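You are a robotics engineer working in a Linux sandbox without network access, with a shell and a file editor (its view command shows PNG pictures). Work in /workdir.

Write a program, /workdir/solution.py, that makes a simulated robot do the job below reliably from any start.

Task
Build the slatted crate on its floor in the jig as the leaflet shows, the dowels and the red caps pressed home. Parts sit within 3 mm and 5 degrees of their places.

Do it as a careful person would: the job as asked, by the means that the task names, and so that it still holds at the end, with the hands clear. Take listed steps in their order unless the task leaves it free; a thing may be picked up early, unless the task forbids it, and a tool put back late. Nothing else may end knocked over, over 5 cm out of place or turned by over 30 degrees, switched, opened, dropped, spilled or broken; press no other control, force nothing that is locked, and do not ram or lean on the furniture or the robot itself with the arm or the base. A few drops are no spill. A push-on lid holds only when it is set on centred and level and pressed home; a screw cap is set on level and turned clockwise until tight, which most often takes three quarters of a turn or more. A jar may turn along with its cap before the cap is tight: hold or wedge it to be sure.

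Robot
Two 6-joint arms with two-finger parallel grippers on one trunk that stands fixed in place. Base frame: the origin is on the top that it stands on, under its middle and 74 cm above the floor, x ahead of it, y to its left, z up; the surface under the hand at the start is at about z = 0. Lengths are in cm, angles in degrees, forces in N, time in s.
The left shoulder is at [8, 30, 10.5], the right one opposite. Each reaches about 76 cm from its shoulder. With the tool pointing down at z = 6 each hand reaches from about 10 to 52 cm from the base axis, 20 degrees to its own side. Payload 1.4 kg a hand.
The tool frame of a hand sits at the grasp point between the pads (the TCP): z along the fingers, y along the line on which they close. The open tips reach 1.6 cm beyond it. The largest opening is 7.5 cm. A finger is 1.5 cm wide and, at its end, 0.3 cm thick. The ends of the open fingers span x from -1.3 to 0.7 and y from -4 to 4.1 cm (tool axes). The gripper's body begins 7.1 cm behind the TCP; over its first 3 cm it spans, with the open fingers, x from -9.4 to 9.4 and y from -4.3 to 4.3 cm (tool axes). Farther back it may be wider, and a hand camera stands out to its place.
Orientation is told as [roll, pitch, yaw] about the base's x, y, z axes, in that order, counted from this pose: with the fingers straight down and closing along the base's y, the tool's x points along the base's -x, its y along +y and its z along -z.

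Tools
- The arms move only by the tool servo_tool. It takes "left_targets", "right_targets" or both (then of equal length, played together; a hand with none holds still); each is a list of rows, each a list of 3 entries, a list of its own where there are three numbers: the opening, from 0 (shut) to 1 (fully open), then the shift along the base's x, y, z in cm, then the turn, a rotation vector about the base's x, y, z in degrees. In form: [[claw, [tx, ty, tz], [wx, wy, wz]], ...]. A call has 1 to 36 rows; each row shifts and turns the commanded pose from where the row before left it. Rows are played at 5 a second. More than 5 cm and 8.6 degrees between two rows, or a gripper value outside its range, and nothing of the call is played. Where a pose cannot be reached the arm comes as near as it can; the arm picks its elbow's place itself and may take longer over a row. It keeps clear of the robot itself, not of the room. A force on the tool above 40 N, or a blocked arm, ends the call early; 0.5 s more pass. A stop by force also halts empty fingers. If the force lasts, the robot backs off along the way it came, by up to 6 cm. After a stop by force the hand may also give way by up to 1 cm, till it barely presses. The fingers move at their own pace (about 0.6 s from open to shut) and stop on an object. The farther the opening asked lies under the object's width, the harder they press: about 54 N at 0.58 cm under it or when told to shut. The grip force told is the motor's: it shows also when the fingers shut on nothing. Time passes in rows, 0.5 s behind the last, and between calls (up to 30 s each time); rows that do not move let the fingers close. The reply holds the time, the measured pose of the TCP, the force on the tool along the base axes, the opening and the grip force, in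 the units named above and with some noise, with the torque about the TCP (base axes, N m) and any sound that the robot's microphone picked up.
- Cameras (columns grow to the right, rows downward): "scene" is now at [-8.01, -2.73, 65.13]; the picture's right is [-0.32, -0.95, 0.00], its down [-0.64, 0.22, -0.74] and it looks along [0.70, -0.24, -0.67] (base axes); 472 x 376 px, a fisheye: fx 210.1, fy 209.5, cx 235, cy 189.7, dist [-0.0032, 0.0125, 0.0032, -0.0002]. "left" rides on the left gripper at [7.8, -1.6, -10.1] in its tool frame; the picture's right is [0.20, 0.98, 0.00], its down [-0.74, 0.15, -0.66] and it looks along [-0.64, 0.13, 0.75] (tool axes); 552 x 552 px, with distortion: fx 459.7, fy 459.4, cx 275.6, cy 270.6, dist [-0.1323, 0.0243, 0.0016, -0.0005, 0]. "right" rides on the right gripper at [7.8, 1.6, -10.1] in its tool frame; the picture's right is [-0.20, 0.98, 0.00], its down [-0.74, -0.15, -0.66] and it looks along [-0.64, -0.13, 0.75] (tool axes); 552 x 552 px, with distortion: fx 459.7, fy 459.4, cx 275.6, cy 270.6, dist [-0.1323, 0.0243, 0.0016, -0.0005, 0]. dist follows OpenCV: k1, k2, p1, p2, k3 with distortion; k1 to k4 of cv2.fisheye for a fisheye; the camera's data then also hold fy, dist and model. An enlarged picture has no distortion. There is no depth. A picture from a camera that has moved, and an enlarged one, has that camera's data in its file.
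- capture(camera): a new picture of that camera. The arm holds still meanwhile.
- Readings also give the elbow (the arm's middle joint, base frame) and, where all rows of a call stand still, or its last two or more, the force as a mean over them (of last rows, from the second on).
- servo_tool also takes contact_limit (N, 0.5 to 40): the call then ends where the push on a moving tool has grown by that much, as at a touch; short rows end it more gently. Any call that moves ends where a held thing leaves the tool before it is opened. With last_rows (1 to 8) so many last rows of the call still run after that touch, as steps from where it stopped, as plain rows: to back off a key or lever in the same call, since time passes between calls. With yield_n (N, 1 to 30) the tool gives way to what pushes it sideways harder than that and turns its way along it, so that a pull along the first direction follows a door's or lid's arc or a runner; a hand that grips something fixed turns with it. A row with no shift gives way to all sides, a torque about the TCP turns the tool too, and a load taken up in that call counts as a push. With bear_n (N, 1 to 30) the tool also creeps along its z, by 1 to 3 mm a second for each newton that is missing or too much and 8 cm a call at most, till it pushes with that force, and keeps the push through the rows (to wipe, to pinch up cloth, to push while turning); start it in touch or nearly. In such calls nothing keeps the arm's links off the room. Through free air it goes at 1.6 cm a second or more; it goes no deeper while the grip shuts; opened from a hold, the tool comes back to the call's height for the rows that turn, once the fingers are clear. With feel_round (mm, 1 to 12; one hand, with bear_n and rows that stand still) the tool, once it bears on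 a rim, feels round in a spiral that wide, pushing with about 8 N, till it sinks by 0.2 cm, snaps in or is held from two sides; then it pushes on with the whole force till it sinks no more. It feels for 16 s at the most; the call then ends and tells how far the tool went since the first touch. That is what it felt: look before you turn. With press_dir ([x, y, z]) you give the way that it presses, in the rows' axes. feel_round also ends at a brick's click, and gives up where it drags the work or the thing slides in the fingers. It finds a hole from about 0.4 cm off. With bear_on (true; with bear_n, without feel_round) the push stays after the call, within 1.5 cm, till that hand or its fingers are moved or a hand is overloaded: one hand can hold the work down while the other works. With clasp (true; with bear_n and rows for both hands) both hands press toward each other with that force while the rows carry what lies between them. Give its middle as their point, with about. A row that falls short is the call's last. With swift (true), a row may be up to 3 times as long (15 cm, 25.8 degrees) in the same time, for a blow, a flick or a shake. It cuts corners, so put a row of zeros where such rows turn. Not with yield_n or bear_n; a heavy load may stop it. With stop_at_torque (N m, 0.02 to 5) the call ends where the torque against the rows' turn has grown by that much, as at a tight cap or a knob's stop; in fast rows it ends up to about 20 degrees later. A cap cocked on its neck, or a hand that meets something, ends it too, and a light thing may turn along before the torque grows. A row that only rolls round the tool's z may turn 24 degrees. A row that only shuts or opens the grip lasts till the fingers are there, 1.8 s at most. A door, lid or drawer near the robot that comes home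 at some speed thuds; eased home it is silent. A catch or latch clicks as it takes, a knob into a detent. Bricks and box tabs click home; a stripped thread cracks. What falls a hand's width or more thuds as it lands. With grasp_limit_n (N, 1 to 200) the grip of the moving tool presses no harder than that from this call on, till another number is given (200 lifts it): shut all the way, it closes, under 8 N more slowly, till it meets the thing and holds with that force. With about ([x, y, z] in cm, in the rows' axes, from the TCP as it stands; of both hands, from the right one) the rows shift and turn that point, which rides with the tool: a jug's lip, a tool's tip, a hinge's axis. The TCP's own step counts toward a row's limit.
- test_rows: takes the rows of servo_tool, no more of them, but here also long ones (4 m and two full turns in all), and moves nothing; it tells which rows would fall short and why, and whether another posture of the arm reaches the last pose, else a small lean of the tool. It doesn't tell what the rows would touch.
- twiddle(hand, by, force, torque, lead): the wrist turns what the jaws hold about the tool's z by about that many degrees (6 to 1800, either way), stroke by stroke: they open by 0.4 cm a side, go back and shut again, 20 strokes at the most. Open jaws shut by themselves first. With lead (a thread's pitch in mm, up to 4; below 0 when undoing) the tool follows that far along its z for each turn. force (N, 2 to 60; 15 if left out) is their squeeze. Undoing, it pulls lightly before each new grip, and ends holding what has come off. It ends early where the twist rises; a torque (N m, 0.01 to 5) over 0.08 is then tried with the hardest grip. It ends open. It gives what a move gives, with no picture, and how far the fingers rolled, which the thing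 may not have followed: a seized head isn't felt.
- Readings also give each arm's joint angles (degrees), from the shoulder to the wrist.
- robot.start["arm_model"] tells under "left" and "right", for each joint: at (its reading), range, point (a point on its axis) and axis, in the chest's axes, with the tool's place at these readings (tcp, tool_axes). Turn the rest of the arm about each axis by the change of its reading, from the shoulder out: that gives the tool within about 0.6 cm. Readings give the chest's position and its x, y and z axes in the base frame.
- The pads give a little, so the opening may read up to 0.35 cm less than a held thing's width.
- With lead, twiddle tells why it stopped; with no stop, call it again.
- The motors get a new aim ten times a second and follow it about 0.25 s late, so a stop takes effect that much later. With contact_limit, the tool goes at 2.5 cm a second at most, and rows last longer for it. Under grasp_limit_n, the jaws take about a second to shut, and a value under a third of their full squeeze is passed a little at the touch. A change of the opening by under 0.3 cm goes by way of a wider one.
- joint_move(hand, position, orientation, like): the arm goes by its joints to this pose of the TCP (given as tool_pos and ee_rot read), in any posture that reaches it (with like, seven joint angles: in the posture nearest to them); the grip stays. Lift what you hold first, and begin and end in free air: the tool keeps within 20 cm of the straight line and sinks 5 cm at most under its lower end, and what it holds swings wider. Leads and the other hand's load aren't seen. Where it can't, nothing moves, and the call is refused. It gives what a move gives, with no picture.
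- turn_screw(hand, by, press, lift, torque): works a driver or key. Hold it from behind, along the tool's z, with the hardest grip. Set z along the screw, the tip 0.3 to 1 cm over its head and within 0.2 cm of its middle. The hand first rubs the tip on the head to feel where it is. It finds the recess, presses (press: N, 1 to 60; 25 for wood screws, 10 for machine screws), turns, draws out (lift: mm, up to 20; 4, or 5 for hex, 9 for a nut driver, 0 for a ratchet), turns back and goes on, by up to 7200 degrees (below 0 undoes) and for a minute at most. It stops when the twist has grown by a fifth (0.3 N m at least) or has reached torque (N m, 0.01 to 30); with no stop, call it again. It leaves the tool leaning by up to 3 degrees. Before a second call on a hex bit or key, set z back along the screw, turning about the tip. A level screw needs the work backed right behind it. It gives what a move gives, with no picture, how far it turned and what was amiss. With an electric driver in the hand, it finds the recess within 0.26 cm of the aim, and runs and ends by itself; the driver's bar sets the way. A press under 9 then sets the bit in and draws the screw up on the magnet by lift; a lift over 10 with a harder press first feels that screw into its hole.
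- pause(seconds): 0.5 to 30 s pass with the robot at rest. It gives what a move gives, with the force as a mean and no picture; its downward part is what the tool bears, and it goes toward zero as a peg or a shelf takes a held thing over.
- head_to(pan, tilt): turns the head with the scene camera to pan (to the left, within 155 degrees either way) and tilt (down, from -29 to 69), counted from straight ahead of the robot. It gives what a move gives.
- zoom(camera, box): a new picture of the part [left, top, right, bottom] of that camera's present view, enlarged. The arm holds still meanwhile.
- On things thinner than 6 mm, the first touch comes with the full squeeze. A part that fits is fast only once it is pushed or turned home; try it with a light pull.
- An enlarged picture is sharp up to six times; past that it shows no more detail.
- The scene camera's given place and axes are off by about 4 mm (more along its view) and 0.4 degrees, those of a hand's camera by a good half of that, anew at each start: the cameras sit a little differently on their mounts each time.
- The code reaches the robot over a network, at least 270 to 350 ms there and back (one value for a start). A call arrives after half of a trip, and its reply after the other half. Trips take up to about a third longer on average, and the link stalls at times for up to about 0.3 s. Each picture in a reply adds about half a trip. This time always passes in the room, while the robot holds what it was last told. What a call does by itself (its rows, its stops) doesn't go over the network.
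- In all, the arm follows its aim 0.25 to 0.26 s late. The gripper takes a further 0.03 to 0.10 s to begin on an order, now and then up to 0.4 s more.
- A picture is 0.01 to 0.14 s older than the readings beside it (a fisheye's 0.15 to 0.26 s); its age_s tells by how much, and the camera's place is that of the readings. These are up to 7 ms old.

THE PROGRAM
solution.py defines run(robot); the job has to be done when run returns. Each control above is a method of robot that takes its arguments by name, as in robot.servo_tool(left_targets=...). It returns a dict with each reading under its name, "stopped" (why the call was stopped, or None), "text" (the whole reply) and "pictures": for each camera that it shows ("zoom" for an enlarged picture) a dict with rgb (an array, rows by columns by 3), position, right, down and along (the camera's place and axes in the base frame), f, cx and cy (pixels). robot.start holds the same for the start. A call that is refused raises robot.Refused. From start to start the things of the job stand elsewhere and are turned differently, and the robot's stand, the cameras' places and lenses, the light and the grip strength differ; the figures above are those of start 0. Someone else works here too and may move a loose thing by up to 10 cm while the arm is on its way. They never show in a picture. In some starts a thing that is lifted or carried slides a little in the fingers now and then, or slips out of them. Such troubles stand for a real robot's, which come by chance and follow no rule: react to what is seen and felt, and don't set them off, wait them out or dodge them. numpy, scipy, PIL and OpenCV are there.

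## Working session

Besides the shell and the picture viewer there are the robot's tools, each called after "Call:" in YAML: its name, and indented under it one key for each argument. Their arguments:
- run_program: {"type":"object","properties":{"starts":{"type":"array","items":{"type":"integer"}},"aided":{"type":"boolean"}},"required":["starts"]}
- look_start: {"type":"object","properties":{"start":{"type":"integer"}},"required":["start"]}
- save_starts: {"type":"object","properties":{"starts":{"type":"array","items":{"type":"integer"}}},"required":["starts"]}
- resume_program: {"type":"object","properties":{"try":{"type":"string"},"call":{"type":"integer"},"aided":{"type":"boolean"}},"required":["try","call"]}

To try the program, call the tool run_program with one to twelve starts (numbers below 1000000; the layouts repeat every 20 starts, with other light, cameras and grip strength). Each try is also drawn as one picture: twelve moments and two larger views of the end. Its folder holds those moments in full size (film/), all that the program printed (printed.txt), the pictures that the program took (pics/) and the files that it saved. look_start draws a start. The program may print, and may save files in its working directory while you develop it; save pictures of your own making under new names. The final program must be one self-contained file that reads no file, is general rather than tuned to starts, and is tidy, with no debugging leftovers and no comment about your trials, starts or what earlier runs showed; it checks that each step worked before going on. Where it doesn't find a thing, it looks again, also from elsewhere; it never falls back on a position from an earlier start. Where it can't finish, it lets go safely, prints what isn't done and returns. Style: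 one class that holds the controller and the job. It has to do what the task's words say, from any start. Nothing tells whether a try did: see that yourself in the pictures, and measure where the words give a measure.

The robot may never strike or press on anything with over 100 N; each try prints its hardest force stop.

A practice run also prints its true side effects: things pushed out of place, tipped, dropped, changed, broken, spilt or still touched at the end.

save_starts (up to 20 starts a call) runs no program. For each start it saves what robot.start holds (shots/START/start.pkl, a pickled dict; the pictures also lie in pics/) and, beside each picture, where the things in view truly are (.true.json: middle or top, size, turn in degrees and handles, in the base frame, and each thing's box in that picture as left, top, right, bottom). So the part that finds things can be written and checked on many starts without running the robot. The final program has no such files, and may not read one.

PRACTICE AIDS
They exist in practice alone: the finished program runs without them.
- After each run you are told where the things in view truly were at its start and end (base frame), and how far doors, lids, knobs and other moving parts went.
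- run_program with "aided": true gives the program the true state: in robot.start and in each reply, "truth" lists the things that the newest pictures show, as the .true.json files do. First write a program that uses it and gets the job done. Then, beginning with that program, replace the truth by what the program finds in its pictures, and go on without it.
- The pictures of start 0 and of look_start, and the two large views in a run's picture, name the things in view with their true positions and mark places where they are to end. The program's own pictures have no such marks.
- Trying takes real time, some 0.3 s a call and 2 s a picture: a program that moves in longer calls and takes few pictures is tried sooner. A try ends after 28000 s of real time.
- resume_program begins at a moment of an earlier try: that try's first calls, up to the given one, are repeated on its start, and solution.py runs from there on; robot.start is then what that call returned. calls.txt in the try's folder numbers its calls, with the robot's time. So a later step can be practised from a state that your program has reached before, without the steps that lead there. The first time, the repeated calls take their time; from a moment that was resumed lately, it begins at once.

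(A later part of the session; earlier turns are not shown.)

```bash
cd /workdir && cat src/n_handle.py src/o_mend.py
```

```text
    # ------------------------------------------------------------ picking up and putting down
    # A goal has the poses that a part may end in, and the heights over them at which it is handled.

    def way_out(self, arm, T, moves, gap, balls):
        """The first of these moves (inward, up, tilt) that takes the tool clear from a pose; the pose it ends in."""
        inward = unit((FOOT[arm.hand] - T[:3, 3]) * [1, 1, 0])
        for margin, (back, up, tilt) in itertools.product((1.1, 0.3), moves):
            end = pose(turn(np.cross(EZ, inward) * tilt * DEG) @ T[:3, :3], T[:3, 3] + back * inward + up * EZ)
            if self.posture(arm, end, [gap], balls, margin) is not None and all(
                    self.posture(arm, U, [gap], balls, 0.15) is not None for U in straight(T, end, 1.2)[:-1]):
                return end
        return None

    def plan_pick(self, arm, thing, hold, scene, limit):
        """The cheapest way, under a limit, for an arm to get this hold on a thing where it lies; or None."""
        shape, lying, options = thing.shape, self.where(thing), []
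        for cost, T in grasps(shape, lying, hold, scene.skews):
            q = self.posture(arm, T, [], None)
            if q is not None:
                options.append((cost + strain(arm, q) / 2 + self.dislike(arm, q), T, q))
        width = width_in(shape, hold)
        racked = shape.name == "dowel" and not is_fallen(shape, lying)
        lifts = [(0, RACK_TOP + 0.8 - lying[2, 3], 0)] if racked else APPROACHES
        for cost, T, q in sorted(options, key=lambda entry: entry[0]):
            if cost >= limit or self.room(arm, q, width, scene.others) < 0.25:
                continue
            skew, roll = np.abs(T[:3, 1] @ lying[:3, :3])[::2] * bool(shape.reach)
            for gap in [7.0] if skew > 0.1 else [3.6] if 0.07 < roll < 0.5 else max(width, 2.4) + np.array([2, 1.2]):
                if self.room(arm, q, gap, scene.all) >= 0.25:
                    above = self.way_out(arm, T, APPROACHES, gap, scene.all)
                    lift = None if above is None else self.way_out(arm, T, lifts, width, scene.others)
                    if lift is not None and all(self.allows(arm, U, gap) for U in (T, above, lift)):
                        return Record(cost=cost, arm=arm, thing=thing, gap=gap, above=above, lift=lift, grasp=T)
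        return None

    def dislike(self, arm, q):
        """The cost of a posture that is like those in which the arm has had a setback."""
        return sum(2.0 for other in arm.shunned if size(q - other) < 14 * DEG)

    def plan_place(self, arm, shape, hold, goal, balls, margin=1.0):
        """The goal's best pose for an arm with this hold to work at, with its cost; or None."""
        options, width = [], width_in(shape, hold)
        for T in goal.poses:
            postures = [joints_for(arm, shifted(T, rise * EZ) @ hold) for rise in goal.rises]
            if all(q is not None and joint_room(arm, q) > 3 * DEG * margin for q in postures):
                cost = max(strain(arm, q) + self.dislike(arm, q) for q in postures)
                options.append((cost + (T[2, 1] / (2.7 * DEG)) ** 2, T, postures))
        for cost, T, postures in sorted(options, key=lambda entry: entry[0]):
            if all(self.room(arm, q, width + extra, balls) > 0.3 * margin for q in postures for extra in (0, 1)):
                return cost, T
        return None

    def plan_fetch(self, things, goal=None, skews=(0,)):
        """The cheapest pick of one of these things; with a goal, one whose hold also serves there."""
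        best, least = None, np.inf
        for thing in things:
            scene = Record(all=self.obstacles(), others=self.obstacles(thing), skews=skews)
            for (cost, hold), arm in itertools.product(holds(thing.shape, self.where(thing)), self.arms.values()):
                if size(self.where(thing)[:3, 3] - FOOT[arm.hand]) > 76 or cost >= least:
                    continue
                place = self.plan_place(arm, thing.shape, hold, goal, scene.others) if goal else (0.0,)
                if place is not None and cost + place[0] < least:
                    pick = self.plan_pick(arm, thing, hold, scene, least - cost - place[0])
                    if pick is not None:
                        pick.cost += cost + place[0]
                        best, least = pick, pick.cost
        return best

    def loosen_lying(self, thing, shift, angle):
        """Admits that a thing may have leant over where it is stuck in, or slid on what it lies on."""
        R = self.where(thing)[:3, :3]
        propped = np.abs(R[2]).max() < math.cos(2 * DEG)
        if thing.parent is not None:
            self.loosen(thing, (shift / 5, shift / 5, 0), (angle, angle, 0))
        else:
            self.loosen(thing, shift * (EX + EY + propped * EZ), angle * (EZ + propped * (EX + EY)), axes=R.T)

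    def check_lying(self, arm, thing, planned, *others):
        """Sees that a thing is still about where a pick was planned; returns the change of its pose."""
        view = self.hand_view(arm)
        self.study(view, thing, *others)
        self.loosen_lying(thing, 0.15, DEG)
        seen = self.sight(view, thing, 0.35)
        if not seen:
            self.loosen_lying(thing, 0.6, 3 * DEG)
            seen = self.sight(view, thing, 0.4) or self.sight(self.scene_view(planned[:3, 3], 15), thing, 0.4)
        if not seen and not thing.fitted:
            thing.missed = LOST
            raise RuntimeError(f"the {thing.shape.label} isn't where it was")
        if size((self.where(thing) - planned)[:3, 3]) > 1.0 or size((self.where(thing) - planned)[:3, 0]) > 0.1:
            raise RuntimeError(f"the {thing.shape.label} has moved")
        return self.where(thing) @ inverse(planned)

    def pick(self, plan, lift=True):
        """Looks at the thing on the way down, grips it, lifts it, and sees how it lies in the fingers."""
        arm, thing = plan.arm, plan.thing
        planned = self.where(thing)
        self.attempt = arm, joints_for(arm, plan.grasp)
        self.make_way(arm, [joints_for(arm, T) for T in (plan.above, plan.grasp, plan.lift)])
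        if not all(self.allows(arm, T, plan.gap) for T in (plan.grasp, plan.above, plan.lift)):
            raise RuntimeError("the robot's own body is in the way")
        self.travel(arm, joints_for(arm, plan.above), plan.gap)
        change = self.check_lying(arm, thing, planned)
        self.glide(arm, change @ straight(plan.grasp, plan.above, 0.5)[5])
        change = self.check_lying(arm, thing, planned, *self.things)
        self.glide(arm, change @ plan.grasp)
        self.settle(arm, EZ, carry(change @ plan.grasp, EZ), 0.07 if thing.parent else 0.12)
        self.grip(arm, thing)
        if lift:
            self.glide(arm, change @ plan.lift, 0.8)
            self.check_load(arm)
        return arm

    def grip(self, arm, thing):
        """Shuts the fingers on a thing, which centres it between the pads and squares it to them."""
        shape = thing.shape
        arm.width = width_in(shape, inverse(self.where(thing)) @ self.where(arm))
        self.set_fingers(arm, 0.0)
        if abs(arm.gap + 0.12 - arm.width) > 0.3:
            self.set_fingers(arm, 0.0)
        if abs(arm.gap + 0.12 - arm.width) > 0.3:
            thing.missed = LOST
            raise RuntimeError(f"the fingers didn't close on the {shape.label}")
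        tool = self.where(arm)
        T = inverse(tool) @ self.where(thing)
        across = unit(EY - T[:3, 2] * T[1, 2])
        if shape.reach or abs(T[1, 2]) > 0.7:
            across = max((*T[:3, 1:3].T, *-T[:3, 1:3].T), key=lambda axis: axis[1])
        axis = np.cross(across, EY)
        pivot = EZ + across * ((carry(T, middle_of(shape)) - EZ) @ across)
        R = turn(unit(axis) * math.asin(size(axis)))
        self.attach(thing, arm, tool @ pose(R, pivot * [1, 0, 1] - R @ pivot) @ T, 0.03, 0.7 * DEG)
        arm.load, thing.missed = thing, 0
        self.loosen_load(arm, 0.12, 1.5 * DEG)

    def loosen_load(self, arm, shift, angle):
        """A held thing can slide along the pads and turn about the line between them."""
        self.loosen(arm.load, (shift, 0.003, shift), (angle / 15, angle, angle / 15),
                    axes=arm.load.T[:3, :3].T, pivot=carry(inverse(arm.load.T), 0.7 * EZ))

    def check_load(self, arm):
        """Makes sure that the hand still has its load and finds its pose in the fingers; returns the picture."""
        thing = arm.load
        if arm.gap < arm.width - 0.5:
            raise RuntimeError(f"the {thing.shape.label} slipped out of the fingers")
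        view = self.hand_view(arm)
        for shift, angle in ((0.03, 0.4), (0.4, 4), (1.2, 12)):
            self.loosen_load(arm, shift, angle * DEG)
            if self.sight(view, thing, 0.3) is not False:
                return view
        raise RuntimeError(f"the {thing.shape.label} lies askew in the fingers")

    def release(self, arm, parent, T, shift, angle):
        """Opens the fingers a little; the thing is then expected at the pose T."""
        thing, arm.load = arm.load, None
        self.attach(thing, parent, T, shift, angle)
        self.set_fingers(arm, arm.width + 1.0)

    def withdraw(self, arm):
        """Opens the fingers as far as there is room and takes the hand straight out from the work."""
        balls, q, T = self.obstacles(), self.true_joints(arm), self.where(arm)
        gap = max((arm.opening, 3.8, 4.6), key=lambda gap: round(self.room(arm, q, gap, balls), 1) + gap / 100)
        if gap > arm.opening + 0.3:
            self.set_fingers(arm, gap)
        out = self.way_out(arm, T, APPROACHES, arm.opening, balls)
        if out is None:
            out = tool_pose(arm, q + DETOURS[0])
        self.make_way(arm, [joints_for(arm, out)])
        self.glide(arm, out, 1.2, learn=0)

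    def fetch(self, kind, goal):
        """Gets a part of this kind in hand, held so that it can go to the goal, by way of the table if need be."""
        for _ in range(5):
            arm = next((arm for arm in self.arms.values() if arm.load), None)
            if arm is None:
                parts = self.loose(kind)
                parts = [part for part in parts if self.is_in_the_way(part)] or parts
                plan = self.plan_fetch(parts, goal) or self.plan_fetch(parts)
                plan = plan or self.plan_fetch(parts, skews=(-32, -20, 20, 32))
                if plan is None:
                    raise RuntimeError(f"no {SHAPES[kind].label} can be reached")
                arm = self.pick(plan)
            wanted = arm.load.shape.name == kind
            if wanted and self.plan_place(arm, arm.load.shape, inverse(arm.load.T), goal, self.obstacles(), 0.4):
                return arm
            self.set_down(arm, goal if wanted else None)
        raise RuntimeError(f"no hold on the {SHAPES[kind].label} serves")

    def bare_spots(self, shape):
        """Places and headings on the bare table at which a part can lie with room round it."""
        balls, half = self.obstacles(), np.ptp(shape.hull, axis=0).max() / 2 - 1.2
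        taken = KDTree(np.r_[balls[balls[:, 2] < 8, :2], self.unsafe[:, :2]])
        line, spots, found = np.outer(np.linspace(-half, half, 9), EX), lattice((9, -66, 0), (54, 66, 0), 3.0), []
        spots = spots[np.minimum(*(size(spots - foot) for foot in FOOT.values())) > 19]
        for yaw in np.arange(0, 180, 22.5 if half > 1 else 180) * DEG:
            room = taken.query((spots[:, None] + carry(hinge(2, yaw), line))[..., :2])[0].min(1)
            found += [(max(0.0, 5.5 - r), hinge(2, yaw, p)) for p, r in zip(spots, room) if r > 3.4]
        return found

    def plan_set_down(self, arm, goal):
        """A pose in which to let go of the load, and the one it will lie in, fit to be picked for the goal."""
        thing, shape, balls = arm.load, arm.load.shape, self.obstacles()
        taker = self.nearest_arms(goal.poses[0][:3, 3])[0] if goal else arm
        held, best, tried = thing.T, None, 0
        tipped = letting_go(shape, inverse(held))

        def rank(entry):
            mine, theirs = (entry[1][:3, 3] - FOOT[one.hand] for one in (arm, taker))
            radial = abs(unit(theirs) @ entry[1][:3, 0])
            return 3 * entry[0] + abs(size(theirs) - 34) + abs(size(mine) - 36) / 2 - 6 * radial

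        for _, spot in sorted(self.bare_spots(shape), key=rank):
            poses = [T @ tipped for T in alike(SHAPES["cap" if shape.name == "cap" else "long"], spot)]
            place = self.plan_place(arm, shape, inverse(held), Record(poses=poses, rises=(4.5, 0.3)), balls)
            if place is None:
                continue
            middle = carry(place[1], middle_of(shape)) * [1, 1, 0]
            lying = place[1] if is_fallen(shape, tipped) else upright(place[1], middle - shape.hull[:, 2].min() * EZ)
            thing.parent, thing.T, arm.load = None, lying, None
            try:
                plan = goal and self.plan_fetch([thing], goal)
            finally:
                thing.parent, thing.T, arm.load = arm, held, thing
            cost, tried = plan.cost if plan else 99, tried + 1
            best = (cost, place[1], lying) if best is None or cost < best[0] else best
            if goal is None or best[0] < 2 + tried / 3 or tried > 30:
                break
        if best is None:
            raise RuntimeError(f"there is no room to put the {shape.label} down")
        return best[1:]

    def set_down(self, arm, goal=None):
        """Lays the load on the table. One that is held sideways is tipped so that it falls upright."""
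        thing = arm.load
        spot, lying = self.plan_set_down(arm, goal)
        self.attempt = arm, joints_for(arm, spot @ inverse(thing.T))
        self.make_way(arm, self.attempt[1:])
        self.travel(arm, joints_for(arm, shifted(spot, 4.5 * EZ) @ inverse(thing.T)))
        self.study(self.check_load(arm), thing)
        self.glide(arm, shifted(spot, 0.08 * EZ) @ inverse(thing.T), 0.8, learn=0)
        self.release(arm, None, lying, 0.01, 0.002)
        self.loosen_lying(thing, 0.3, 2 * DEG)
        T = self.where(arm)
        if abs(T[2, 1]) > 0.4 or spot[2, 2] < 0.99:
            self.glide(arm, shifted(T, -(arm.width + 2) * T[:3, 2]), 0.5, learn=0)
            self.loosen_lying(thing, 1.0, 8 * DEG)
        self.withdraw(arm)
        self.study(self.hand_view(arm))

    # ------------------------------------------------------------ mending what went wrong

    def free_hands(self):
        """Takes both hands clear of the work. A part that is started in its place stays there; another stays held."""
        for arm in self.arms.values():
            thing = arm.load
            if thing and thing.fitted:
                self.leave(arm)
            elif thing and arm.gap < arm.width - 0.5:
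                print(f"A {thing.shape.label} slipped from the {arm.hand} hand.")
                self.attach(thing, None, self.where(thing), 0, 0)
                arm.load, thing.missed, thing.sockets = None, LOST, {}
            elif thing:
                self.raise_load(arm)
                continue
            if arm.opening == 0:
                self.set_fingers(arm, arm.gap + 1.0)
            if self.room(arm, self.true_joints(arm), arm.gap, self.obstacles()) < 0.9:
                self.withdraw(arm)

    def raise_load(self, arm):
        """Lifts the load straight up until it is clear of everything."""
        balls, path = self.obstacles(), [self.true_joints(arm)]
        while self.room(arm, path[-1], arm.gap, balls, arm.load) < 0.7 and len(path) < 20:
            q = joints_for(arm, shifted(self.where(arm), 0.4 * len(path) * EZ))
            if q is None:
                break
            path.append(eased(arm, q))
        self.follow(arm, path, learn=0)
        sockets, arm.load.sockets = arm.load.sockets, {}
        self.disturb(sockets.values(), 1.5 * DEG)

    def find_lost(self, place):
        """Looks once for each part that isn't where it was, and again for one that this place can't do without."""
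        for thing in [thing for thing in self.things if thing.missed >= LOST]:
            self.lost.append(Record(kind=thing.shape.name, last=self.where(thing), searches=0))
            self.forget(thing)
            self.dowels = {socket: dowel for socket, dowel in self.dowels.items() if dowel is not thing}
            if thing.fitted:
                thing.place.part = None
        for lost in self.lost:
            if not lost.searches or lost.kind == place.kind and not (place.part or self.loose(place.kind)):
                lost.searches += 1
                if self.locate(lost.kind, lost.last, 12 + 6 * min(lost.searches, 4)):
                    self.lost = [other for other in self.lost if other is not lost]
        for part in self.loose(place.kind):
            off = np.abs(self.off_seat(place, part)).max(0)
            if not (place.part or part.parent) and (off < (0.8, 0.8, place.mouth - place.level - 0.3)).all():
                self.attach(part, self.floor, self.where(part), 0.1, DEG)
                self.assign(place, part)

    def is_in_the_way(self, part):
        """Whether a loose part reaches over the crate's floor."""
        points = carry(inverse(self.floor.T) @ self.where(part), part.shape.balls[:, :3])
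        return (np.abs(points[:, :2]) < (8.5, 12.5)).all(1).any()

    def locate(self, kind, last, spread):
        """Finds a part again near its last known pose, however it lies now, by pictures from several sides."""
        centre, clutter = last[:3, 3] * [1, 1, 0], self.clutter
        covered = KDTree(np.r_[self.unsafe[:, :2], clutter[:, :2]])
        self.clutter = np.r_[clutter, balls_at(centre + lattice((-20, -20, 3), (20, 20, 3), 4), 2.8)]
        try:
            for arm in self.arms.values():
                self.park(arm)
            views = [self.study(self.scene_view(centre, spread + 8))]
            guesses = self.guess_poses(kind, centre, spread, views, covered)
            for attempt in range(6):
                aim = guesses[attempt // 2 % len(guesses)][0][:3, 3] if guesses and attempt % 3 != 1 else centre
                arms = [arm for arm in self.nearest_arms(aim) if not arm.load]
                arm = arms[attempt // 3 % len(arms)]
                self.park(self.arms[OTHER[arm.hand]])
                area = aim * [1, 1, 0] + lattice((-10, -10, 2), (10, 10, 2), 5)
                if self.post(arm, area, (26, 33, 42), (40, 55, 70), heading(aim - views[-1].T[:3, 3]) + attempt / 3):
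                    views.append(self.study(self.hand_view(arm)))
                    guesses = self.guess_poses(kind, centre, spread, views, covered)
                    if self.enter_best(kind, sum(guesses, [last]), views):
                        return True
            return False
        finally:
            self.clutter = clutter

    def guess_poses(self, kind, centre, spread, views, covered):
        """Sets of poses in which a part would explain holes, or patches of its colour, that nothing known explains."""
        shape, solids, chart = SHAPES[kind], self.solids(0.2), new_chart()
        for view in views:
            add_to_chart(chart, view, [solids])
        flat = [[T] for name, T in chart_bars(chart) + chart_caps(chart)
                if name == kind and size(T[:3, 3] - centre) < spread and covered.query(T[:2, 3])[0] > 0.7]
        low = centre + (-spread - 8, -spread - 8, 0.5)
        points = low + 0.5 * np.stack(np.mgrid[:4 * spread + 32, :4 * spread + 32, :28], -1)
        from_furniture = KDTree(self.furniture[:, :2]).query(points[:, :, 0, :2])[0][..., None]
        in_reach = points[..., 2] < np.maximum(4.2, 22 - 1.5 * from_furniture)
        votes = np.full(in_reach.shape, -2.0 * len(views))
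        votes[in_reach] = sum(colour_votes(view, shape.colour, points[in_reach], solids, covered) for view in views)
        votes -= points[..., 2] / 30
        return flat[:2] + [poses_along(shape, low + 0.5 * middle, axis) for middle, axis in likely_axes(votes, shape)]

    def enter_best(self, kind, guesses, views):
        """Enters a part at the guess whose outline fits best in the newest hand picture and the scene's."""
        shape, trials = SHAPES[kind], []
        for T in guesses:
            kept = self.state.copy(), self.covariance.copy(), [frame.T for frame in self.frames]
            thing = self.new_thing(kind, T, 0.4, (9 * DEG, 2.5 * DEG, 2.5 * DEG) if shape.reach else 4 * DEG)
            fits = [self.sight(view, thing, 0.4) for view in (views[-1], views[0])]
            if fits[0] and fits[1] is not False and (fits[1] or len(views) > 2):
                trials.append((sum((fit.hits - 0.45).sum() for fit in fits if fit), thing.T))
            self.forget(thing)
            self.state, self.covariance = kept[:2]
            for frame, before in zip(self.frames, kept[2]):
                frame.T = before
        for worth, T in sorted(trials, key=lambda trial: -trial[0]):
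            gap = clearance(self.solids(0.0), carry_balls(T, shape.balls))
            self.say("  located", kind, worth, T[:3, 3], T[:3, 0], T[:3, 2], gap)  #DEV
            if worth > 3 and (-1.05 < gap < 1.0 or kind == "dowel" and gap < 0 and abs(T[2, 2]) > 0.99):
                thing = self.new_thing(kind, tidied(shape, T), 0.15, DEG)
                self.sight(views[-1], thing)
                self.sight(views[0], thing)
                return True
        return False
```

```bash
cd /workdir && cat src/p_job.py src/z_dev.py
```

```text
    # ------------------------------------------------------------ fitting the parts
    # A place takes one kind of part at its sockets. The part meets the work at the level `mouth` and ends at `level`.

    def on_floor(self, point):
        return carry(self.floor.T, point)

    def mouth(self, socket):
        """Where the next part meets the work at a socket: at the top of its dowel, if it has one."""
        if socket in self.dowels:
            return carry(self.where(self.dowels[socket]), DOWEL_LENGTH * EZ)
        return self.on_floor(SOCKETS[socket])

    def seat(self, place, part=None):
        """The pose in which a part ends in a place; of those that are alike, the one nearest to how it is turned."""
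        shape, T = SHAPES[place.kind], self.where(part)
        points = self.on_floor(SOCKETS[place.sockets] + place.level * EZ)
        if shape.reach:
            return bar_pose(shape, *points, math.copysign(1, (points[0] - points[1]) @ T[:3, 0]))
        return upright(T, points[0])

    def off_seat(self, place, part):
        """How far each corner of a part is from where it is to end."""
        return carry(self.where(part) - self.seat(place, part), part.shape.hull)

    def sockets_by_end(self, place, part):
        along = carry(inverse(self.where(part)), self.on_floor(SOCKETS[place.sockets]))[:, 0]
        return dict(zip(np.copysign(1, along), place.sockets))

    def assign(self, place, part):
        place.part, part.place, part.fitted = part, place, True
        if place.kind == "dowel":
            self.dowels[place.sockets[0]] = part
        else:
            part.sockets = self.sockets_by_end(place, part)

    def disturb(self, sockets, lean):
        """After a touch the floor may have shifted, and the dowels, these most, lean otherwise with all on them."""
        self.loosen(self.floor, (0.03, 0.03, 0), (0, 0, 0.15 * DEG))
        for socket, dowel in self.dowels.items():
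            if dowel.parent is self.floor:
                self.loosen(dowel, 0, (EX + EY) * (lean if socket in sockets else lean / 2))
        for part in self.things:
            if part.sockets and part.parent is self.floor:
                self.loosen(part, (0.3, 0.3, 0), (0, 0, 2 * DEG))
            for end, socket in part.sockets.items():
                self.tie(part, end * part.shape.reach * EX, self.dowels[socket])

    def watch(self, arm):
        """Sees the load and the work under it with every camera that is in place."""
        if arm.load.sockets:
            self.disturb(arm.load.sockets.values(), 0.8 * DEG)
        self.study(self.check_load(arm), arm.load)
        if not self.is_parked(self.arms[OTHER[arm.hand]]):
            self.study(self.hand_view(self.arms[OTHER[arm.hand]]))
        self.study(self.scene_view((2 * self.where(arm.load)[:3, 3] + self.on_floor(5 * EZ)) / 3, 15))

    def bring(self, arm, goal, points):
        """Carries the load over a pose of its goal, which it returns, and posts the other hand to watch these points."""
        hold = inverse(arm.load.T)
        T = self.plan_place(arm, arm.load.shape, hold, goal, self.obstacles(), 0.4)[1]
        postures = [joints_for(arm, shifted(T, rise * EZ) @ hold) for rise in goal.rises]
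        self.attempt = arm, postures[0]
        self.study(self.scene_view(self.on_floor(6 * EZ), 16))
        self.make_way(arm, postures)
        self.travel(arm, postures[0])
        around = (points[:, None] + lattice((-1.2, -1.2, -2.5), (1.2, 1.2, 2.5), 2.5)).reshape(-1, 3)
        self.post(self.arms[OTHER[arm.hand]], around, (24, 30, 37, 46), (12, 22, 34), heading(points.mean(0) + 9 * EX))
        self.loosen_load(arm, 0.1, DEG)
        self.watch(arm)
        return T

    def line_up(self, arm, wanted, point):
        """Steers and watches in turn until the load has the pose wanted(), with most care for one point of it."""
        load, slant = arm.load, (0.9 if arm.load.shape.reach > 8 else 1.3) * DEG
        for attempt in range(6):
            step = as_step(inverse(self.where(load)) @ wanted())
            if size(step[:3]) > 0.6 or size(step[3:]) > slant:
                self.glide(arm, wanted() @ inverse(load.T), 0.5)
            self.settle(arm, carry(load.T, point), carry(wanted(), point))
            self.say("  settled", (carry(self.where(load), point) - carry(wanted(), point)) * 10)  #DEV
            self.watch(arm)
            miss = carry(self.where(load), point) - carry(wanted(), point)
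            tilt = turn_vector((inverse(self.where(load)) @ wanted())[:3, :3])
            self.say("  line_up", miss * 10, tilt / DEG)  #DEV
            if max(size(miss * [1, 1, 0.4]) / 0.15, size(tilt) / (1.3 * slant)) < 1 + attempt / 6:
                self.settle(arm, carry(load.T, point), carry(wanted(), point), 0.055)
                return
        raise RuntimeError(f"the {load.shape.label} won't line up")

    def feed(self, arm, point, target):
        """Feeds a point of the load down to a target just below; True if nothing held it back."""
        grasped, aim = carry(arm.load.T, point), target
        for _ in range(3):
            self.nudge(arm, grasped, aim, 0)
            behind = (carry(self.where(arm), grasped) - target)[2]
            self.say("  feed", (carry(self.where(arm), grasped) - target) * 10, self.reading[arm.hand + "_wrist_force"])  #DEV
            if behind < 0.15 or self.reading[arm.hand + "_wrist_force"][2] > 9:
                break
            aim = aim - min(behind, 0.2) * EZ
        return behind < 0.22

    def insert(self, arm, socket, point, posed):
        """Gets a point of the load past the mouth at a socket; posed(p) is the load's pose with that point at p."""
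        load = arm.load
        for aside in ASIDES:
            self.line_up(arm, lambda: posed(self.mouth(socket) + aside + HOVER * EZ), point)
            free = self.feed(arm, point, self.mouth(socket) + aside - BITE * EZ)
            self.disturb([socket], 0.5 * DEG)
            self.loosen_load(arm, 0.04, 1.5 * DEG)
            if load.sockets or not free:
                self.watch(arm)
            else:
                self.study(self.check_load(arm), load)
            if free and self.has_entered(load, point, socket):
                return
            here = carry(self.where(load), point)
            self.nudge(arm, carry(load.T, point), np.r_[here[:2], self.mouth(socket)[2] + HOVER + 0.1], 0)
            self.disturb([socket], DEG)
            self.loosen_load(arm, 0.1, 2 * DEG)
            self.watch(arm)
        raise RuntimeError(f"the {load.shape.label} won't go in")

    def has_entered(self, part, point, socket):
        miss = carry(self.where(part), point) - self.mouth(socket)
        self.say("  entered", socket, miss * 10)  #DEV
        return miss[2] < -0.21 and size(miss[:2]) < 0.6

    def thread(self, arm, place, roll):
        """Gets the tops of two dowels into the holes of the held bar, one end after the other."""
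        bar, sockets = arm.load, self.sockets_by_end(place, arm.load)

        def hole(end):
            return np.array([end * bar.shape.reach, 0, -SLAT_THICK / 2])

        def tilted(end, p, rise):
            return bar_pose(bar.shape, p, self.mouth(sockets[-end]) + rise * EZ, end, roll)

        def ease(end):
            q = joints_for(arm, tilted(end, self.mouth(sockets[end]) + HOVER * EZ, RAISED) @ inverse(bar.T))
            return -9 if q is None else min(joint_room(arm, q), 6 * DEG) - carry(bar.T, hole(end))[0] * 1e-4

        first = max(sockets, key=ease)
        for end, rise in ((first, RAISED), (-first, -BITE - 0.1)):
            self.insert(arm, sockets[end], hole(end), lambda p: tilted(end, p, rise))
            bar.sockets[end] = sockets[end]
        if not self.has_entered(bar, hole(first), sockets[first]):
            raise RuntimeError(f"the {bar.shape.label} came off its first dowel")

    def deliver(self, place):
        """Fetches a part and gets it started in its place; returns the arm that holds it.

        The holes' play lets a bar be started a little rolled, where the wrist is near its stop.
        """
        shape, depth = SHAPES[place.kind], place.mouth - place.level
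        rolls = [hinge(0, roll * DEG) for roll in ((0, -2.5, 2.5, -4.5, 4.5, -6.5, 6.5) if shape.reach else (0,))]
        poses = [T @ roll for T in alike(shape, self.seat(place)) for roll in rolls]
        goal = Record(poses=poses, rises=(depth + 1.2, max(depth - 2, 0.15)))
        arm = self.fetch(place.kind, goal)
        T = self.bring(arm, goal, self.on_floor(SOCKETS[place.sockets] + place.mouth * EZ))
        if shape.reach:
            self.thread(arm, place, math.asin(T[2, 1]))
        else:
            self.insert(arm, place.sockets[0], ORIGIN, lambda p: upright(self.where(arm.load), p))
        self.assign(place, arm.load)
        return arm

    def let_down(self, arm):
        """Sets two dowels upright by the bar on them, and lowers it as far as there is room for the hand."""
        bar, balls = arm.load, self.obstacles()
        rise = max(min(self.off_seat(bar.place, bar)[:, 2].mean(), bar.place.mouth - bar.place.level - 1), 0.1)
        seated = self.seat(bar.place, bar) @ inverse(bar.T)
        self.glide(arm, shifted(seated, rise * EZ), 0.3, learn=0)
        while rise > 0.5 and self.posture(arm, shifted(seated, (rise - 0.5) * EZ), (2.4, 3.4), balls, 0.4) is not None:
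            rise -= 0.5
        self.glide(arm, shifted(seated, rise * EZ), 0.6, learn=0)
        self.say("  let down", round(rise, 1), (self.where(arm) - shifted(seated, rise * EZ))[:3, 3] * 10, self.reading[arm.hand + "_wrist_force"])  #DEV

    def press(self, arm):
        """Slides the load down, then pushes harder and harder, each joint giving its share, until it snaps in."""
        way = self.off_seat(arm.load.place, arm.load)[:, 2].mean() - SNAP_TRAVEL - 0.05
        if way > 0.15:
            self.glide(arm, shifted(self.where(arm), -way * EZ), 0.25, learn=0)
        start, links = arm.q, link_poses(arm.told, arm.q)
        lever = levers(arm, links, links[6][:3, 3])
        sinking = joints_for(arm.told, shifted(links[6], -0.1 * EZ)) - start
        rest, lag = start, FRICTION_LAG * np.clip(sinking / (0.1 * DEG), -1, 1)
        for force in (12, 17, 21, 25, 29, 33, 37):
            self.play(arm, [tool_pose(arm.told, rest + lag + force * lever / STIFFNESS)])
            sunk = links[6][2, 3] - tool_pose(arm.told, arm.q)[2, 3]
            rest = start + sinking * sunk / 0.1
            self.say("  press", force, self.snapped, round(way, 2), (tool_pose(arm.told, arm.q) - links[6])[:3, 3] * 10, self.reading[arm.hand + "_wrist_force"])  #DEV
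            if self.snapped or sunk > 1.2:
                break
        self.play(arm, [tool_pose(arm.told, rest)])

    def set_upright(self, arm):
        """Swings a dowel about its foot, by itself or by its cap, until it stands upright."""
        part = arm.load
        self.disturb(part.place.sockets, DEG * len(part.sockets))
        self.loosen_load(arm, 0.15, 2 * DEG)
        self.watch(arm)
        foot = self.on_floor(SOCKETS[part.place.sockets[0]] - DOWEL_DEPTH * EZ)
        grasped = carry(part.T, carry(inverse(part.T), EZ) * EZ)
        stem = carry(self.where(arm), grasped) - foot
        self.say("  upright", stem[:2] * 10)  #DEV
        if size(stem[:2]) > 0.1:
            swing = pose(turn(np.cross(unit(stem), EZ)), foot)
            self.glide(arm, swing @ shifted(self.where(arm), -foot), 0.3, learn=0)
        self.settle(arm, grasped, foot + size(stem) * EZ, 0.07)

    def leave(self, arm):
        """Lets go of a fitted part, which is then expected in its seat, and takes the hand away."""
        part, place = arm.load, arm.load.place
        rise = 0 if self.snapped or part.shape.reach else SNAP_TRAVEL / 2
        parent, T = self.floor, self.seat(place, part)
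        if place.kind == "cap":
            parent = self.dowels[place.sockets[0]]
            T = self.where(parent) @ pose(p=(DOWEL_LENGTH - CAP_DEPTH) * EZ)
        self.release(arm, parent, shifted(T, rise * EZ), (0.03, 0.03, 0.02 + rise), 0.002)
        self.withdraw(arm)
        self.disturb(place.sockets, 1.3 * DEG)

    def drive_home(self, arm, regripped=False):
        """Takes the fitted load to its seat and lets go; a first hold that is too slanted is no good for pressing."""
        if arm.load.shape.reach:
            self.let_down(arm)
        else:
            if regripped or abs(math.asin(-self.where(arm)[2, 0]) - PRESS_PITCH) < 13 * DEG:
                self.press(arm)
            self.set_upright(arm)
        self.leave(arm)

    def regrip(self, part):
        plan = self.plan_fetch([part])
        if plan is None:
            raise RuntimeError(f"the {part.shape.label} can't be reached in its place")
        return self.pick(plan, lift=False)

    def is_home(self, place):
        """Whether a part that was let go is still there, and was heard to snap in or is seen down in its seat."""
        part = place.part
        views = [self.study(self.scene_view(self.on_floor(6 * EZ), 16), part)]
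        views += [self.study(self.hand_view(arm), part) for arm in self.arms.values() if not self.is_parked(arm)]
        for doubt in (0, 0.3, 1.5) if part.shape.reach else (0,):
            self.loosen(part, doubt * EZ, doubt * EY / 30)
            seen = [self.sight(view, part, 0.3) for view in views]
            if False not in seen:
                break
        self.say("  home", doubt, [fit and round(fit.support, 2) for fit in seen], self.off_seat(place, part).min(0) * 10, self.off_seat(place, part).max(0) * 10)  #DEV
        if False in seen and not any(seen) and not self.snapped:
            part.missed = LOST
            raise RuntimeError(f"the {part.shape.label} isn't in its place")
        if not self.snapped and self.off_seat(place, part)[:, 2].max() > (0.35 if part.shape.reach else 0.2):
            return False
        level = np.array([0.002, 0.002, 1]) if part.shape.reach else 1
        self.pin(part, self.floor, inverse(self.floor.T) @ self.seat(place, part), (9, 9, 0.02), level)
        return True

    def fit(self, place):
        """Fits a part in its place, or goes on from where a setback left that."""
        self.find_lost(place)
        if place.part is None:
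            self.drive_home(self.deliver(place))
        if not self.is_home(place):
            self.drive_home(self.regrip(place.part), regripped=True)
            if not self.is_home(place):
                raise RuntimeError(f"the {place.part.shape.label} won't go home")

    def square_up(self):
        """Sees from two sides that the crate stands upright, and draws it so by its caps if it leans."""
        caps = [part for part in self.things if part.shape.name == "cap"]
        tops = self.on_floor(SOCKETS + DOWEL_TOP * EZ)
        for tolerance in (0.15, 0.16, 0.18, 0.2, 0.22, 0.25):
            for arm in self.nearest_arms(tops.mean(0)):
                if self.post(arm, np.r_[tops, self.on_floor(SOCKETS)], (28, 35, 44), (30, 45, 60), 0.0):
                    self.study(self.hand_view(arm))
            self.study(self.scene_view(self.on_floor(6 * EZ), 16))
            leans = [size(self.off_seat(cap.place, cap).mean(0)[:2]) for cap in caps]
            self.say("  square", *(self.off_seat(cap.place, cap).mean(0) * 10 for cap in caps))  #DEV
            if max(leans) < tolerance:
                return
            arm = self.regrip(caps[np.argmax(leans)])
            self.set_upright(arm)
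            self.leave(arm)
        raise RuntimeError("the crate leans")

    # ------------------------------------------------------------ the job

    def persist(self, step, *arguments):
        """Takes a step. After a setback it frees the hands and tries again, shunning the posture that it was in."""
        for arm in self.arms.values():
            arm.shunned = []
        for attempt in range(TRIES):
            try:
                if attempt:
                    self.free_hands()
                return step(*arguments)
            except SETBACKS as setback:
                self.setback(setback)  #DEV
                print(f"Setback: {setback}.")
                if self.attempt:
                    self.attempt[0].shunned.append(self.attempt[1])
                self.attempt = None
                if attempt == TRIES - 1:
                    raise

    def assemble(self):
        """Follows the leaflet. The dowels farthest from the arm by the rack come first."""
        for dowel in self.loose("dowel")[:1]:
            foot = FOOT[self.nearest_arms(self.where(dowel)[:3, 3])[0].hand]
            self.todo.sort(key=lambda place: (place.kind == "dowel") * -size(self.seat(place)[:3, 3] - foot))
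        while self.todo:
            self.snapped = False
            self.persist(self.fit, self.todo[0])
            self.todo.pop(0)
        self.persist(self.square_up)

    def stand_back(self):
        """Puts down what a hand still holds, and parks both arms."""
        self.free_hands()
        for arm in self.arms.values():
            if arm.load:
                self.set_down(arm)
        for arm in self.arms.values():
            self.park(arm)

    def build(self):
        try:
            self.survey()
            self.assemble()
            print("The crate is built.")
        except SETBACKS as setback:
            left = [SHAPES[place.kind].label for place in self.todo] or ["setting the crate upright"]
            print(f"Stopped because {setback}. Not done: {', '.join(left)}.")
        try:
            self.persist(self.stand_back)
        except SETBACKS as setback:
            print(f"Not done: taking the hands clear, because {setback}.")


def run(robot):
    CrateBuilder(robot).build()


import pickle, time, traceback, os, sys
KIND={'long drilled slat':'long','short drilled slat':'short','green slat':'green','crate handle':'handle','corner dowel':'dowel','dowel cap':'cap'}
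RESUME=None
STOP_AFTER=99
TIME_CAP=3000
_print=print
def print(*a,**k):
    if not str(a[0]).startswith('Setback'): _print(*a,**k)
class Dev(CrateBuilder):
    def __init__(self,robot,out='log.txt'):
        self.n=0; self.log=[]; self.moves=[]; self.views=[]; self.out=open(out,'w') if isinstance(out,str) else out; self.t0=time.time(); self.truth=None; self.npic=0
        self.log.append((0,'start',{},self.strip(robot.start),None)); self.robot=robot
        if not RESUME: super().__init__(robot)
    def strip(self,r):
        r=dict(r); r['pictures']={c:{k:v for k,v in p.items() if k!='rgb'} for c,p in r.get('pictures',{}).items()}; return r
    def say(self,*a):
        with np.printoptions(precision=1,suppress=True,linewidth=220): print(self.n,*a,file=self.out); self.out.flush()
    def ask(self,control,**kw):
        r=super().ask(control,**kw); self.n+=1; self.log.append((self.n,control,kw,self.strip(r),None)); self.npic+=len(r.get('pictures',{}))
        if r.get('pictures'): self.truth=r.get('truth')
        if r.get('time_s',0)-self.log[0][3]['time_s']>TIME_CAP: raise KeyboardInterrupt
        extra=[l for l in r['text'].split('\n') if l and not l.startswith(('left_','right_','time_s','chest','head pan','left joints allow','right joints allow','taken')) and 'times; it has' not in l]
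        if extra: self.say('   !',extra)
        return r
    def adopt(self,picture,camera):
        v=super().adopt(picture,camera); v.n=self.n; v.truth=self.truth; v.name=camera.parent.hand or 'scene'; self.views.append((self.n,self.npic-1,v.name,v.fits)); return v
    def errors(self,truth):
        o=[]; E={}
        for t in self.things:
            c=carry(self.where(t),(t.shape.hull.min(0)+t.shape.hull.max(0))/2); C=[c-x['centre'] for x in truth or [] if KIND.get(x['name'])==t.shape.name]
            if C and size(min(C,key=size))<2.5: E[id(t)]=(t,min(C,key=size))
        return E
    def study(self,view,*done):
        super().study(view,*done); E=self.errors(view.truth); ix={id(t):i for i,t in enumerate(self.things)}
        self.say('    v',view.n,view.name[0],' '.join(f"{t.shape.name[0]}{ix.get(id(t),'?')}:{f.support*100:.0f}"+(f"/{f.surprise:.0f}" if f.surprise>8 else '')+('' if s else f'X{len(f.marks)}') for t,Y,f,s in view.fits),'|',' '.join(f"{t.shape.name[0]}{ix[id(t)]}{np.round(e*10).astype(int).tolist()}".replace(' ','') for t,e in E.values() if t.parent is not None and (t.parent.hand or not t.shape.reach)))
        return view
    def snapshot(self):
        d={k:v for k,v in self.__dict__.items() if k not in('robot','out','log','moves','views','t0','n','npic','truth','survey')}
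        d['reading']=self.strip(self.reading); d['cache']={}; d['chart']=None; d['album']=[]
        w=self.head.wide_view; self.head.wide_view=Record(**{**w.__dict__,'rgb':np.zeros(w.rgb.shape[:2]+(0,)),'cache':{}})
        S=[t.shape for t in self.things]
        for t in self.things: t.shape=t.shape.name
        s=pickle.dumps(d); self.head.wide_view=w
        for t,x in zip(self.things,S): t.shape=x
        return s
    def restore(self,s):
        d=pickle.loads(s); self.__dict__.update(d)
        for t in self.things: t.shape=SHAPES[t.shape]
        if self.todo and isinstance(self.todo[0],tuple):
            for a in self.arms.values(): a.told.offset=0; a.offset=self.true_joints(a)-a.q; a.__dict__.setdefault('shunned',[]); a.__dict__.setdefault('width',0)
            self.lost=[]; self.snapped=False; self.attempt=None; P=leaflet(); n=20-len(self.todo); self.todo=P[n:]
            for t in self.things: t.sockets={}; t.place=None
            for p in P[:n]: self.assign(p,min((t for t in self.things if t.shape.name==p.kind),key=lambda t:np.abs(self.off_seat(p,t)).max()))
    def save(self):
        pickle.dump(self.log,open('log.pkl','wb')); pickle.dump(self.moves,open('moves.pkl','wb'))
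        pickle.dump([(n,k,c,[(t.shape.name,Y@small(f.step),f.marks[:,:3].astype(np.float32),f.hits.astype(np.float16),s,Y) for t,Y,f,s in F]) for n,k,c,F in self.views],open('views.pkl','wb'))
    def setback(self,e):
        self.say('SETBACK',e,'@',' '.join(x.name for x in traceback.extract_tb(e.__traceback__)[1:] if x.name!='g')); self.checkpoint(); self.save()
    def checkpoint(self):
        open(f'state{self.n}.pkl','wb').write(self.snapshot())
def _wrap(name,fmt=None,cp=False):
    f=getattr(CrateBuilder,name)
    def g(self,*a,**k):
        if cp:
            self.checkpoint()
            if 20-len(self.todo)>=STOP_AFTER: raise KeyboardInterrupt
        if fmt: self.say(name,*fmt(self,*a))
        t=time.time(); r=f(self,*a,**k)
        if not fmt and time.time()-t>4: self.say('   slow',name,round(time.time()-t))
        return r
    g.__name__=name; setattr(Dev,name,g)
for _n in ('fit','square_up'): _wrap(_n,lambda s,*a:([(p.kind,p.sockets,round(p.level,1)) for p in a],'=== t',s.reading['time_s'],'real',round(time.time()-s.t0)),True)
_wrap('pick',lambda s,p,*a:(p.arm.hand,p.thing.shape.name,s.where(p.thing)[:3,3],'cost',round(p.cost,1),'gap',p.gap,'at',(inverse(s.where(p.thing))@p.grasp)[:3,3],'pitch/roll',np.degrees(np.arcsin(-p.grasp[2,:2])),'q',np.round(joints_for(p.arm,p.grasp)/DEG)))
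for _n in ('set_down','insert'): _wrap(_n,lambda s,a,*r:(a.hand,))
_wrap('locate',lambda s,k,T,r:(k,T[:3,3]))
for _n in ('route','plan_fetch','viewpoint','guess_poses','enter_best'): _wrap(_n)
def run(robot):
    d=Dev(robot); msg='done'
    try:
        if RESUME:
            import base64,zlib; d.restore(zlib.decompress(base64.b64decode(RESUME))); d.survey=lambda:None; d.build()
        else: d.build()
    except BaseException as e: d.say(traceback.format_exc()); msg='FAIL '+repr(e)
    finally: d.save()
    print(msg,'calls',d.n,'pics',d.npic,'real',round(time.time()-d.t0),'cpu',round(time.process_time()),'left',len(getattr(d,'todo',[])))
```

```bash
cd /workdir && cp -r src src_023 && cat dry.py sdry.sh && cat c22.py c44.py c57.py && cat rp.py | head -60 && grep -n "link_poses" src/*.py | cut -c1-150
```

```text
# kinematic dry run of the planners from a saved state
from c22 import *
import traceback
FRICTION_LAG*=0
def rig(f,verbose=False,off4=None):
    d=state(f); d.out=sys.stdout if verbose else io.StringIO(); S=d.S=Record(t=0,calls=0,pics=0,ev=[]); d.reading=dict(d.reading)
    for a in d.arms.values():
        if off4 is not None: d.state[a.at.start+3]=off4*DEG
        a.q=PARKED-d.error_map(a,PARKED,a.sense)@d.state[a.at]; a.command=tool_pose(a.told,a.q); d.note_joints(a,a.q)
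    def ask(control,**kw):
        if control=='test_rows': S.ev.append('?'); return {'text':''}
        r=d.reading; S.calls+=1; h=list(kw)[0][:-8]; a=d.arms[h]; rows=kw[h+'_targets']; S.t+=.2*len(rows)+.9
        assert max(size(np.array(x[1])) for x in rows)<5 and max(size(np.array(x[2])) for x in rows)<8.6,'row too long'
        C=a.command
        for x in rows: C=pose(turn(np.array(x[2])*DEG)@C[:3,:3],C[:3,3]+x[1])
        r[h+'_tool_pos']=C[:3,3]; r[h+'_ee_rot']=Rotation.from_matrix((C@POINT_DOWN)[:3,:3]).as_euler('xyz',degrees=True)
        r[h+'_finger_gap']=a.opening or a.width-.1; r['stopped']=None; r['text']=''; r['time_s']=round(S.t); r[h+'_wrist_force']=[0,0,0]; return r
    def view(*a): S.pics+=1; S.t+=.6; return Record(n=0)
    pk=d.pick; br=d.bring; sd=d.set_down
    def pick(p,*a,**k): S.ev.append(f' {p.arm.hand[0].upper()}{p.thing.shape.name[0]}{p.cost:.0f}'+(f'/{math.asin(-p.grasp[2,0])/DEG:.0f}' if not p.thing.shape.reach else '')+('*' if k else '')); return pk(p,*a,**k)
    def bring(arm,g,pts):
        r=br(arm,g,pts); w=d.arms[OTHER[arm.hand]]; S.ev.append('!' if d.is_parked(w) else ''); S.ev.append(f'r{abs(r[2,1])/DEG:.0f}'*int(abs(r[2,1])>.01)); return r
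    def set_down(*a): S.ev.append('>'); return sd(*a)
    def press(arm): d.glide(arm,shifted(d.where(arm),-d.off_seat(arm.load.place,arm.load)[:,2].mean()*EZ)); d.snapped=True
    def is_home(p): return d.snapped or SHAPES[p.kind].reach
    d.ask=ask; d.hand_view=d.scene_view=view; d.study=lambda v,*a:v; d.sight=lambda *a:True; d.pick=pick; d.bring=bring; d.set_down=set_down; d.press=press; d.is_home=is_home
    d.persist=lambda s,*a:s(*a); d.n=0
    return d
def dry(f,verbose=False,off4=None):
    d=rig(f,verbose,off4); S=d.S; t=time.time()
    try: d.assemble(); d.stand_back(); msg='ok'
    except RuntimeError as e: msg='FAIL '+str(e)+' @'+' '.join(x.name for x in traceback.extract_tb(e.__traceback__)[2:] if x.name!='g')
    print(f[-9:-4],msg,'t',round(S.t),'calls',S.calls,'pics',S.pics,'cpu',round(time.time()-t),''.join(S.ev),flush=True); return d
if __name__=='__main__':
    o=[float(a[2:]) for a in sys.argv if a.startswith('o=')]
    for k in sys.argv[1:]:
        if k.isdigit(): dry(f'v/st_{k}.pkl','-v' in sys.argv,*o)
timeout 570 python dry.py $1 0 1 2 3 4 5 6 7 8 9 > o1.txt 2>&1 & timeout 570 python dry.py $1 10 11 12 13 14 15 16 17 18 19 > o2.txt 2>&1; wait; cat o1.txt o2.txt | grep -v '^    '
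from rp import *
def top(d):
    k=3; im=np.full((90*k,190*k,3),255,np.uint8); px=lambda p:(int((95-p[1])*k),int((75-p[0])*k))
    for p in d.unsafe: cv2.circle(im,px(p),2,(200,200,200),-1)
    for B,c in ((d.obstacles(),(0,120,0)),(d.furniture[d.furniture[:,2]<5],(0,0,0)),(d.clutter,(255,0,0)),(d.clutter[d.clutter[:,2]>5],(0,0,255))):
        for p in B: cv2.circle(im,px(p),1,c,-1)
    return im
def state(f):
    d=Dev(Replay('011_start0'),io.StringIO()); d.restore(open(f,'rb').read()); d.checkpoint=lambda:None; return d
if __name__=='__main__': sheet([top(state(f)) for f in sys.argv[1:]],cols=4,size=340,labels=sys.argv[1:])
from c22 import *
def at(d,run,n,L={}):
    if run not in L: r=rundir(run); L[run]=({e[0]:e for e in pickle.load(open(r+'/log.pkl','rb'))},{v[0]:v for v in pickle.load(open(r+'/views.pkl','rb'))},picfiles(r))
    log,V,fs=L[run]; d.n=n
    d.reading=next(log[m][3] for m in range(n,-1,-1) if 'left_tool_pos' in log[m][3])
    for a in d.arms.values(): d.read_arm(a)
    _,k,c,F=V[n]; d.truth=log[n][3].get('truth')
    return d.adopt(loadpic(fs[k]),d.head.camera if c=='scene' else d.arms[c].camera)
def loc(run,st,kind,ns):
    d=state(rundir(run)+f'/state{st}.pkl'); d.out=sys.stdout
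    for a in d.arms.values():
        if a.load: d.attach(a.load,None,d.where(a.load),0,0); a.load.missed=LOST; a.load=None
    t=[t for t in d.things if t.missed>=LOST][0]; last=d.where(t); d.forget(t); centre=last[:3,3]*[1,1,0]; views=[]
    cov=KDTree(np.r_[d.unsafe[:,:2],d.clutter[:,:2]])
    for n in ns:
        views.append(CrateBuilder.study(d,at(d,run,n))); t0=time.time(); G=d.guess_poses(kind,centre,18,views,cov)
        d.say('guesses',[(g[0][:3,3],len(g)) for g in G],round(time.time()-t0,1))
        if len(views)>1 and d.enter_best(kind,sum(G,[last]),views): d.say('OK',d.things[-1].T[:3,3],d.things[-1].T[2,:3]*57,[x['centre'] for x in d.truth if KIND.get(x['name'])==kind],round(time.time()-t0,1)); break
if __name__=='__main__':
    loc('018_start205',782,'long',[785,797,807]); loc('018_start218',492,'long',[498,501])
from c44 import *
def track(run):
    L=pickle.load(open(rundir(run)+'/log.pkl','rb')); P={'left':[],'right':[]}; last=L[0][3]
    for n,c,kw,r,_ in L[1:]:
        if c=='servo_tool':
            h=list(kw)[0][:-8]; p=np.array(last[h+'_tool_pos'])
            for row in kw[h+'_targets']: p=p+row[1]; P[h].append(np.r_[p,n])
        if 'left_tool_pos' in r: last=r
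    return {h:np.array(p) for h,p in P.items()}
if __name__=='__main__':
  ims=[]
  for run in sys.argv[1:]:
    f=min(glob.glob(rundir(run)+'/state*.pkl'),key=lambda f:int(f.split('state')[1][:-4])); d=state(f); im=top(d); k=3; px=lambda p:(int((95-p[1])*k),int((75-p[0])*k))
    for h,P in track(run).items():
        for p in P[P[:,0]>50]: cv2.circle(im,px(p),1,(255,0,255) if p[2]>15 else (255,160,0),-1)
    ims.append(im)
  sheet(ims,cols=2,size=600,labels=sys.argv[1:])
from lib2 import *
import io
exec(compile(open('/workdir/src/z_dev.py').read(),'/workdir/src/z_dev.py','exec'))
class End(BaseException): pass
class Replay:
    class Refused(Exception): pass
    def __init__(s,name):
        s.d=rundir(name); s.L=pickle.load(open(s.d+'/log.pkl','rb')); s.fs=picfiles(s.d); s.k=0; s.p=0; s.stop=1e9
        s.start=dict(s.L[0][3]); s.start['pictures']={c:loadpic(f) for c in ('scene','left','right') for f in glob.glob(s.d+f'/pics/000_{c}.png')}
    def __getattr__(s,control):
        def f(**kw):
            if s.k+1>=len(s.L) or s.k>=s.stop or s.L[s.k+1][1]!=control: raise End(s.k,control)
            s.k+=1; r=dict(s.L[s.k][3]); P={}
            for c,p in r['pictures'].items(): P[c]={**p,'rgb':np.array(Image.open(s.fs[s.p]).convert('RGB'))}; s.p+=1
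            r['pictures']=P; return r
        return f
def truth(s):
    th={}
    for f in glob.glob(f'/workdir/shots/{s}/pics/*true.json'):
        for t in json.load(open(f))['things']: th[(t['name'],tuple(t['centre']))]=t
    return list(th.values())
def replay(name,stop=1e9,keep=True,out=None):
    r=Replay(name); r.stop=stop; d=Dev(r,out or io.StringIO()); d.checkpoint=lambda:None; V=[]; ad=d.adopt
    def adopt(*a):
        v=ad(*a)
        if keep: V.append(v)
        return v
    d.adopt=adopt
    try: d.build()
    except (End,RuntimeError) as e: print('end',repr(e))
    return d,V
def render(chart):
    t=np.nan_to_num(chart.tint,nan=-9); im=np.full(t.shape[:2]+(3,),255,np.uint8)
    for c,col in (('table',(70,90,160)),('paper',(200,200,200)),('brown',(120,60,10)),('wood',(230,200,120)),('green',(0,160,0)),('red',(255,0,0))): im[has_colour(t,c)]=col
    im[t[...,0]==-9]=0
    for h in chart_holes(chart): cv2.circle(im,tuple(int(x) for x in ((h[:2]-CHART_LOW)/CELL)[::-1]),4,(255,0,255),2)
    return im[::-1,::-1]
src/a_geo.py:214:def link_poses(arm, q):
src/a_geo.py:230:    return link_poses(arm, q)[6]
src/a_geo.py:279:        links = link_poses(arm, q)
src/k_model.py:105:        links = link_poses(arm, q)
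src/k_model.py:125:                twists = joint_twists(frame, link_poses(frame, self.true_joints(frame)))
src/k_model.py:186:            links = link_poses(arm, self.true_joints(arm))
src/l_move.py:37:        links = link_poses(arm, q)
src/l_move.py:63:        links = link_poses(arm.told, arm.q)
src/l_move.py:125:        balls = arm_balls(other, link_poses(other, self.true_joints(other)))
src/l_move.py:127:            links = link_poses(arm, q)
src/l_move.py:145:        links = link_poses(arm, q)
src/l_move.py:168:        balls = arm_balls(other, link_poses(other, self.true_joints(other))) + [0, 0, 0, 1]
src/m_look.py:53:        links = link_poses(other, self.true_joints(other))
src/m_look.py:79:            own = np.r_[placed(gripper(hand, FULL_GAP).solid[:-2], tool), arm_solid(link_poses(arm, q))[:2]]
src/p_job.py:183:        start, links = arm.q, link_poses(arm.told, arm.q)
```

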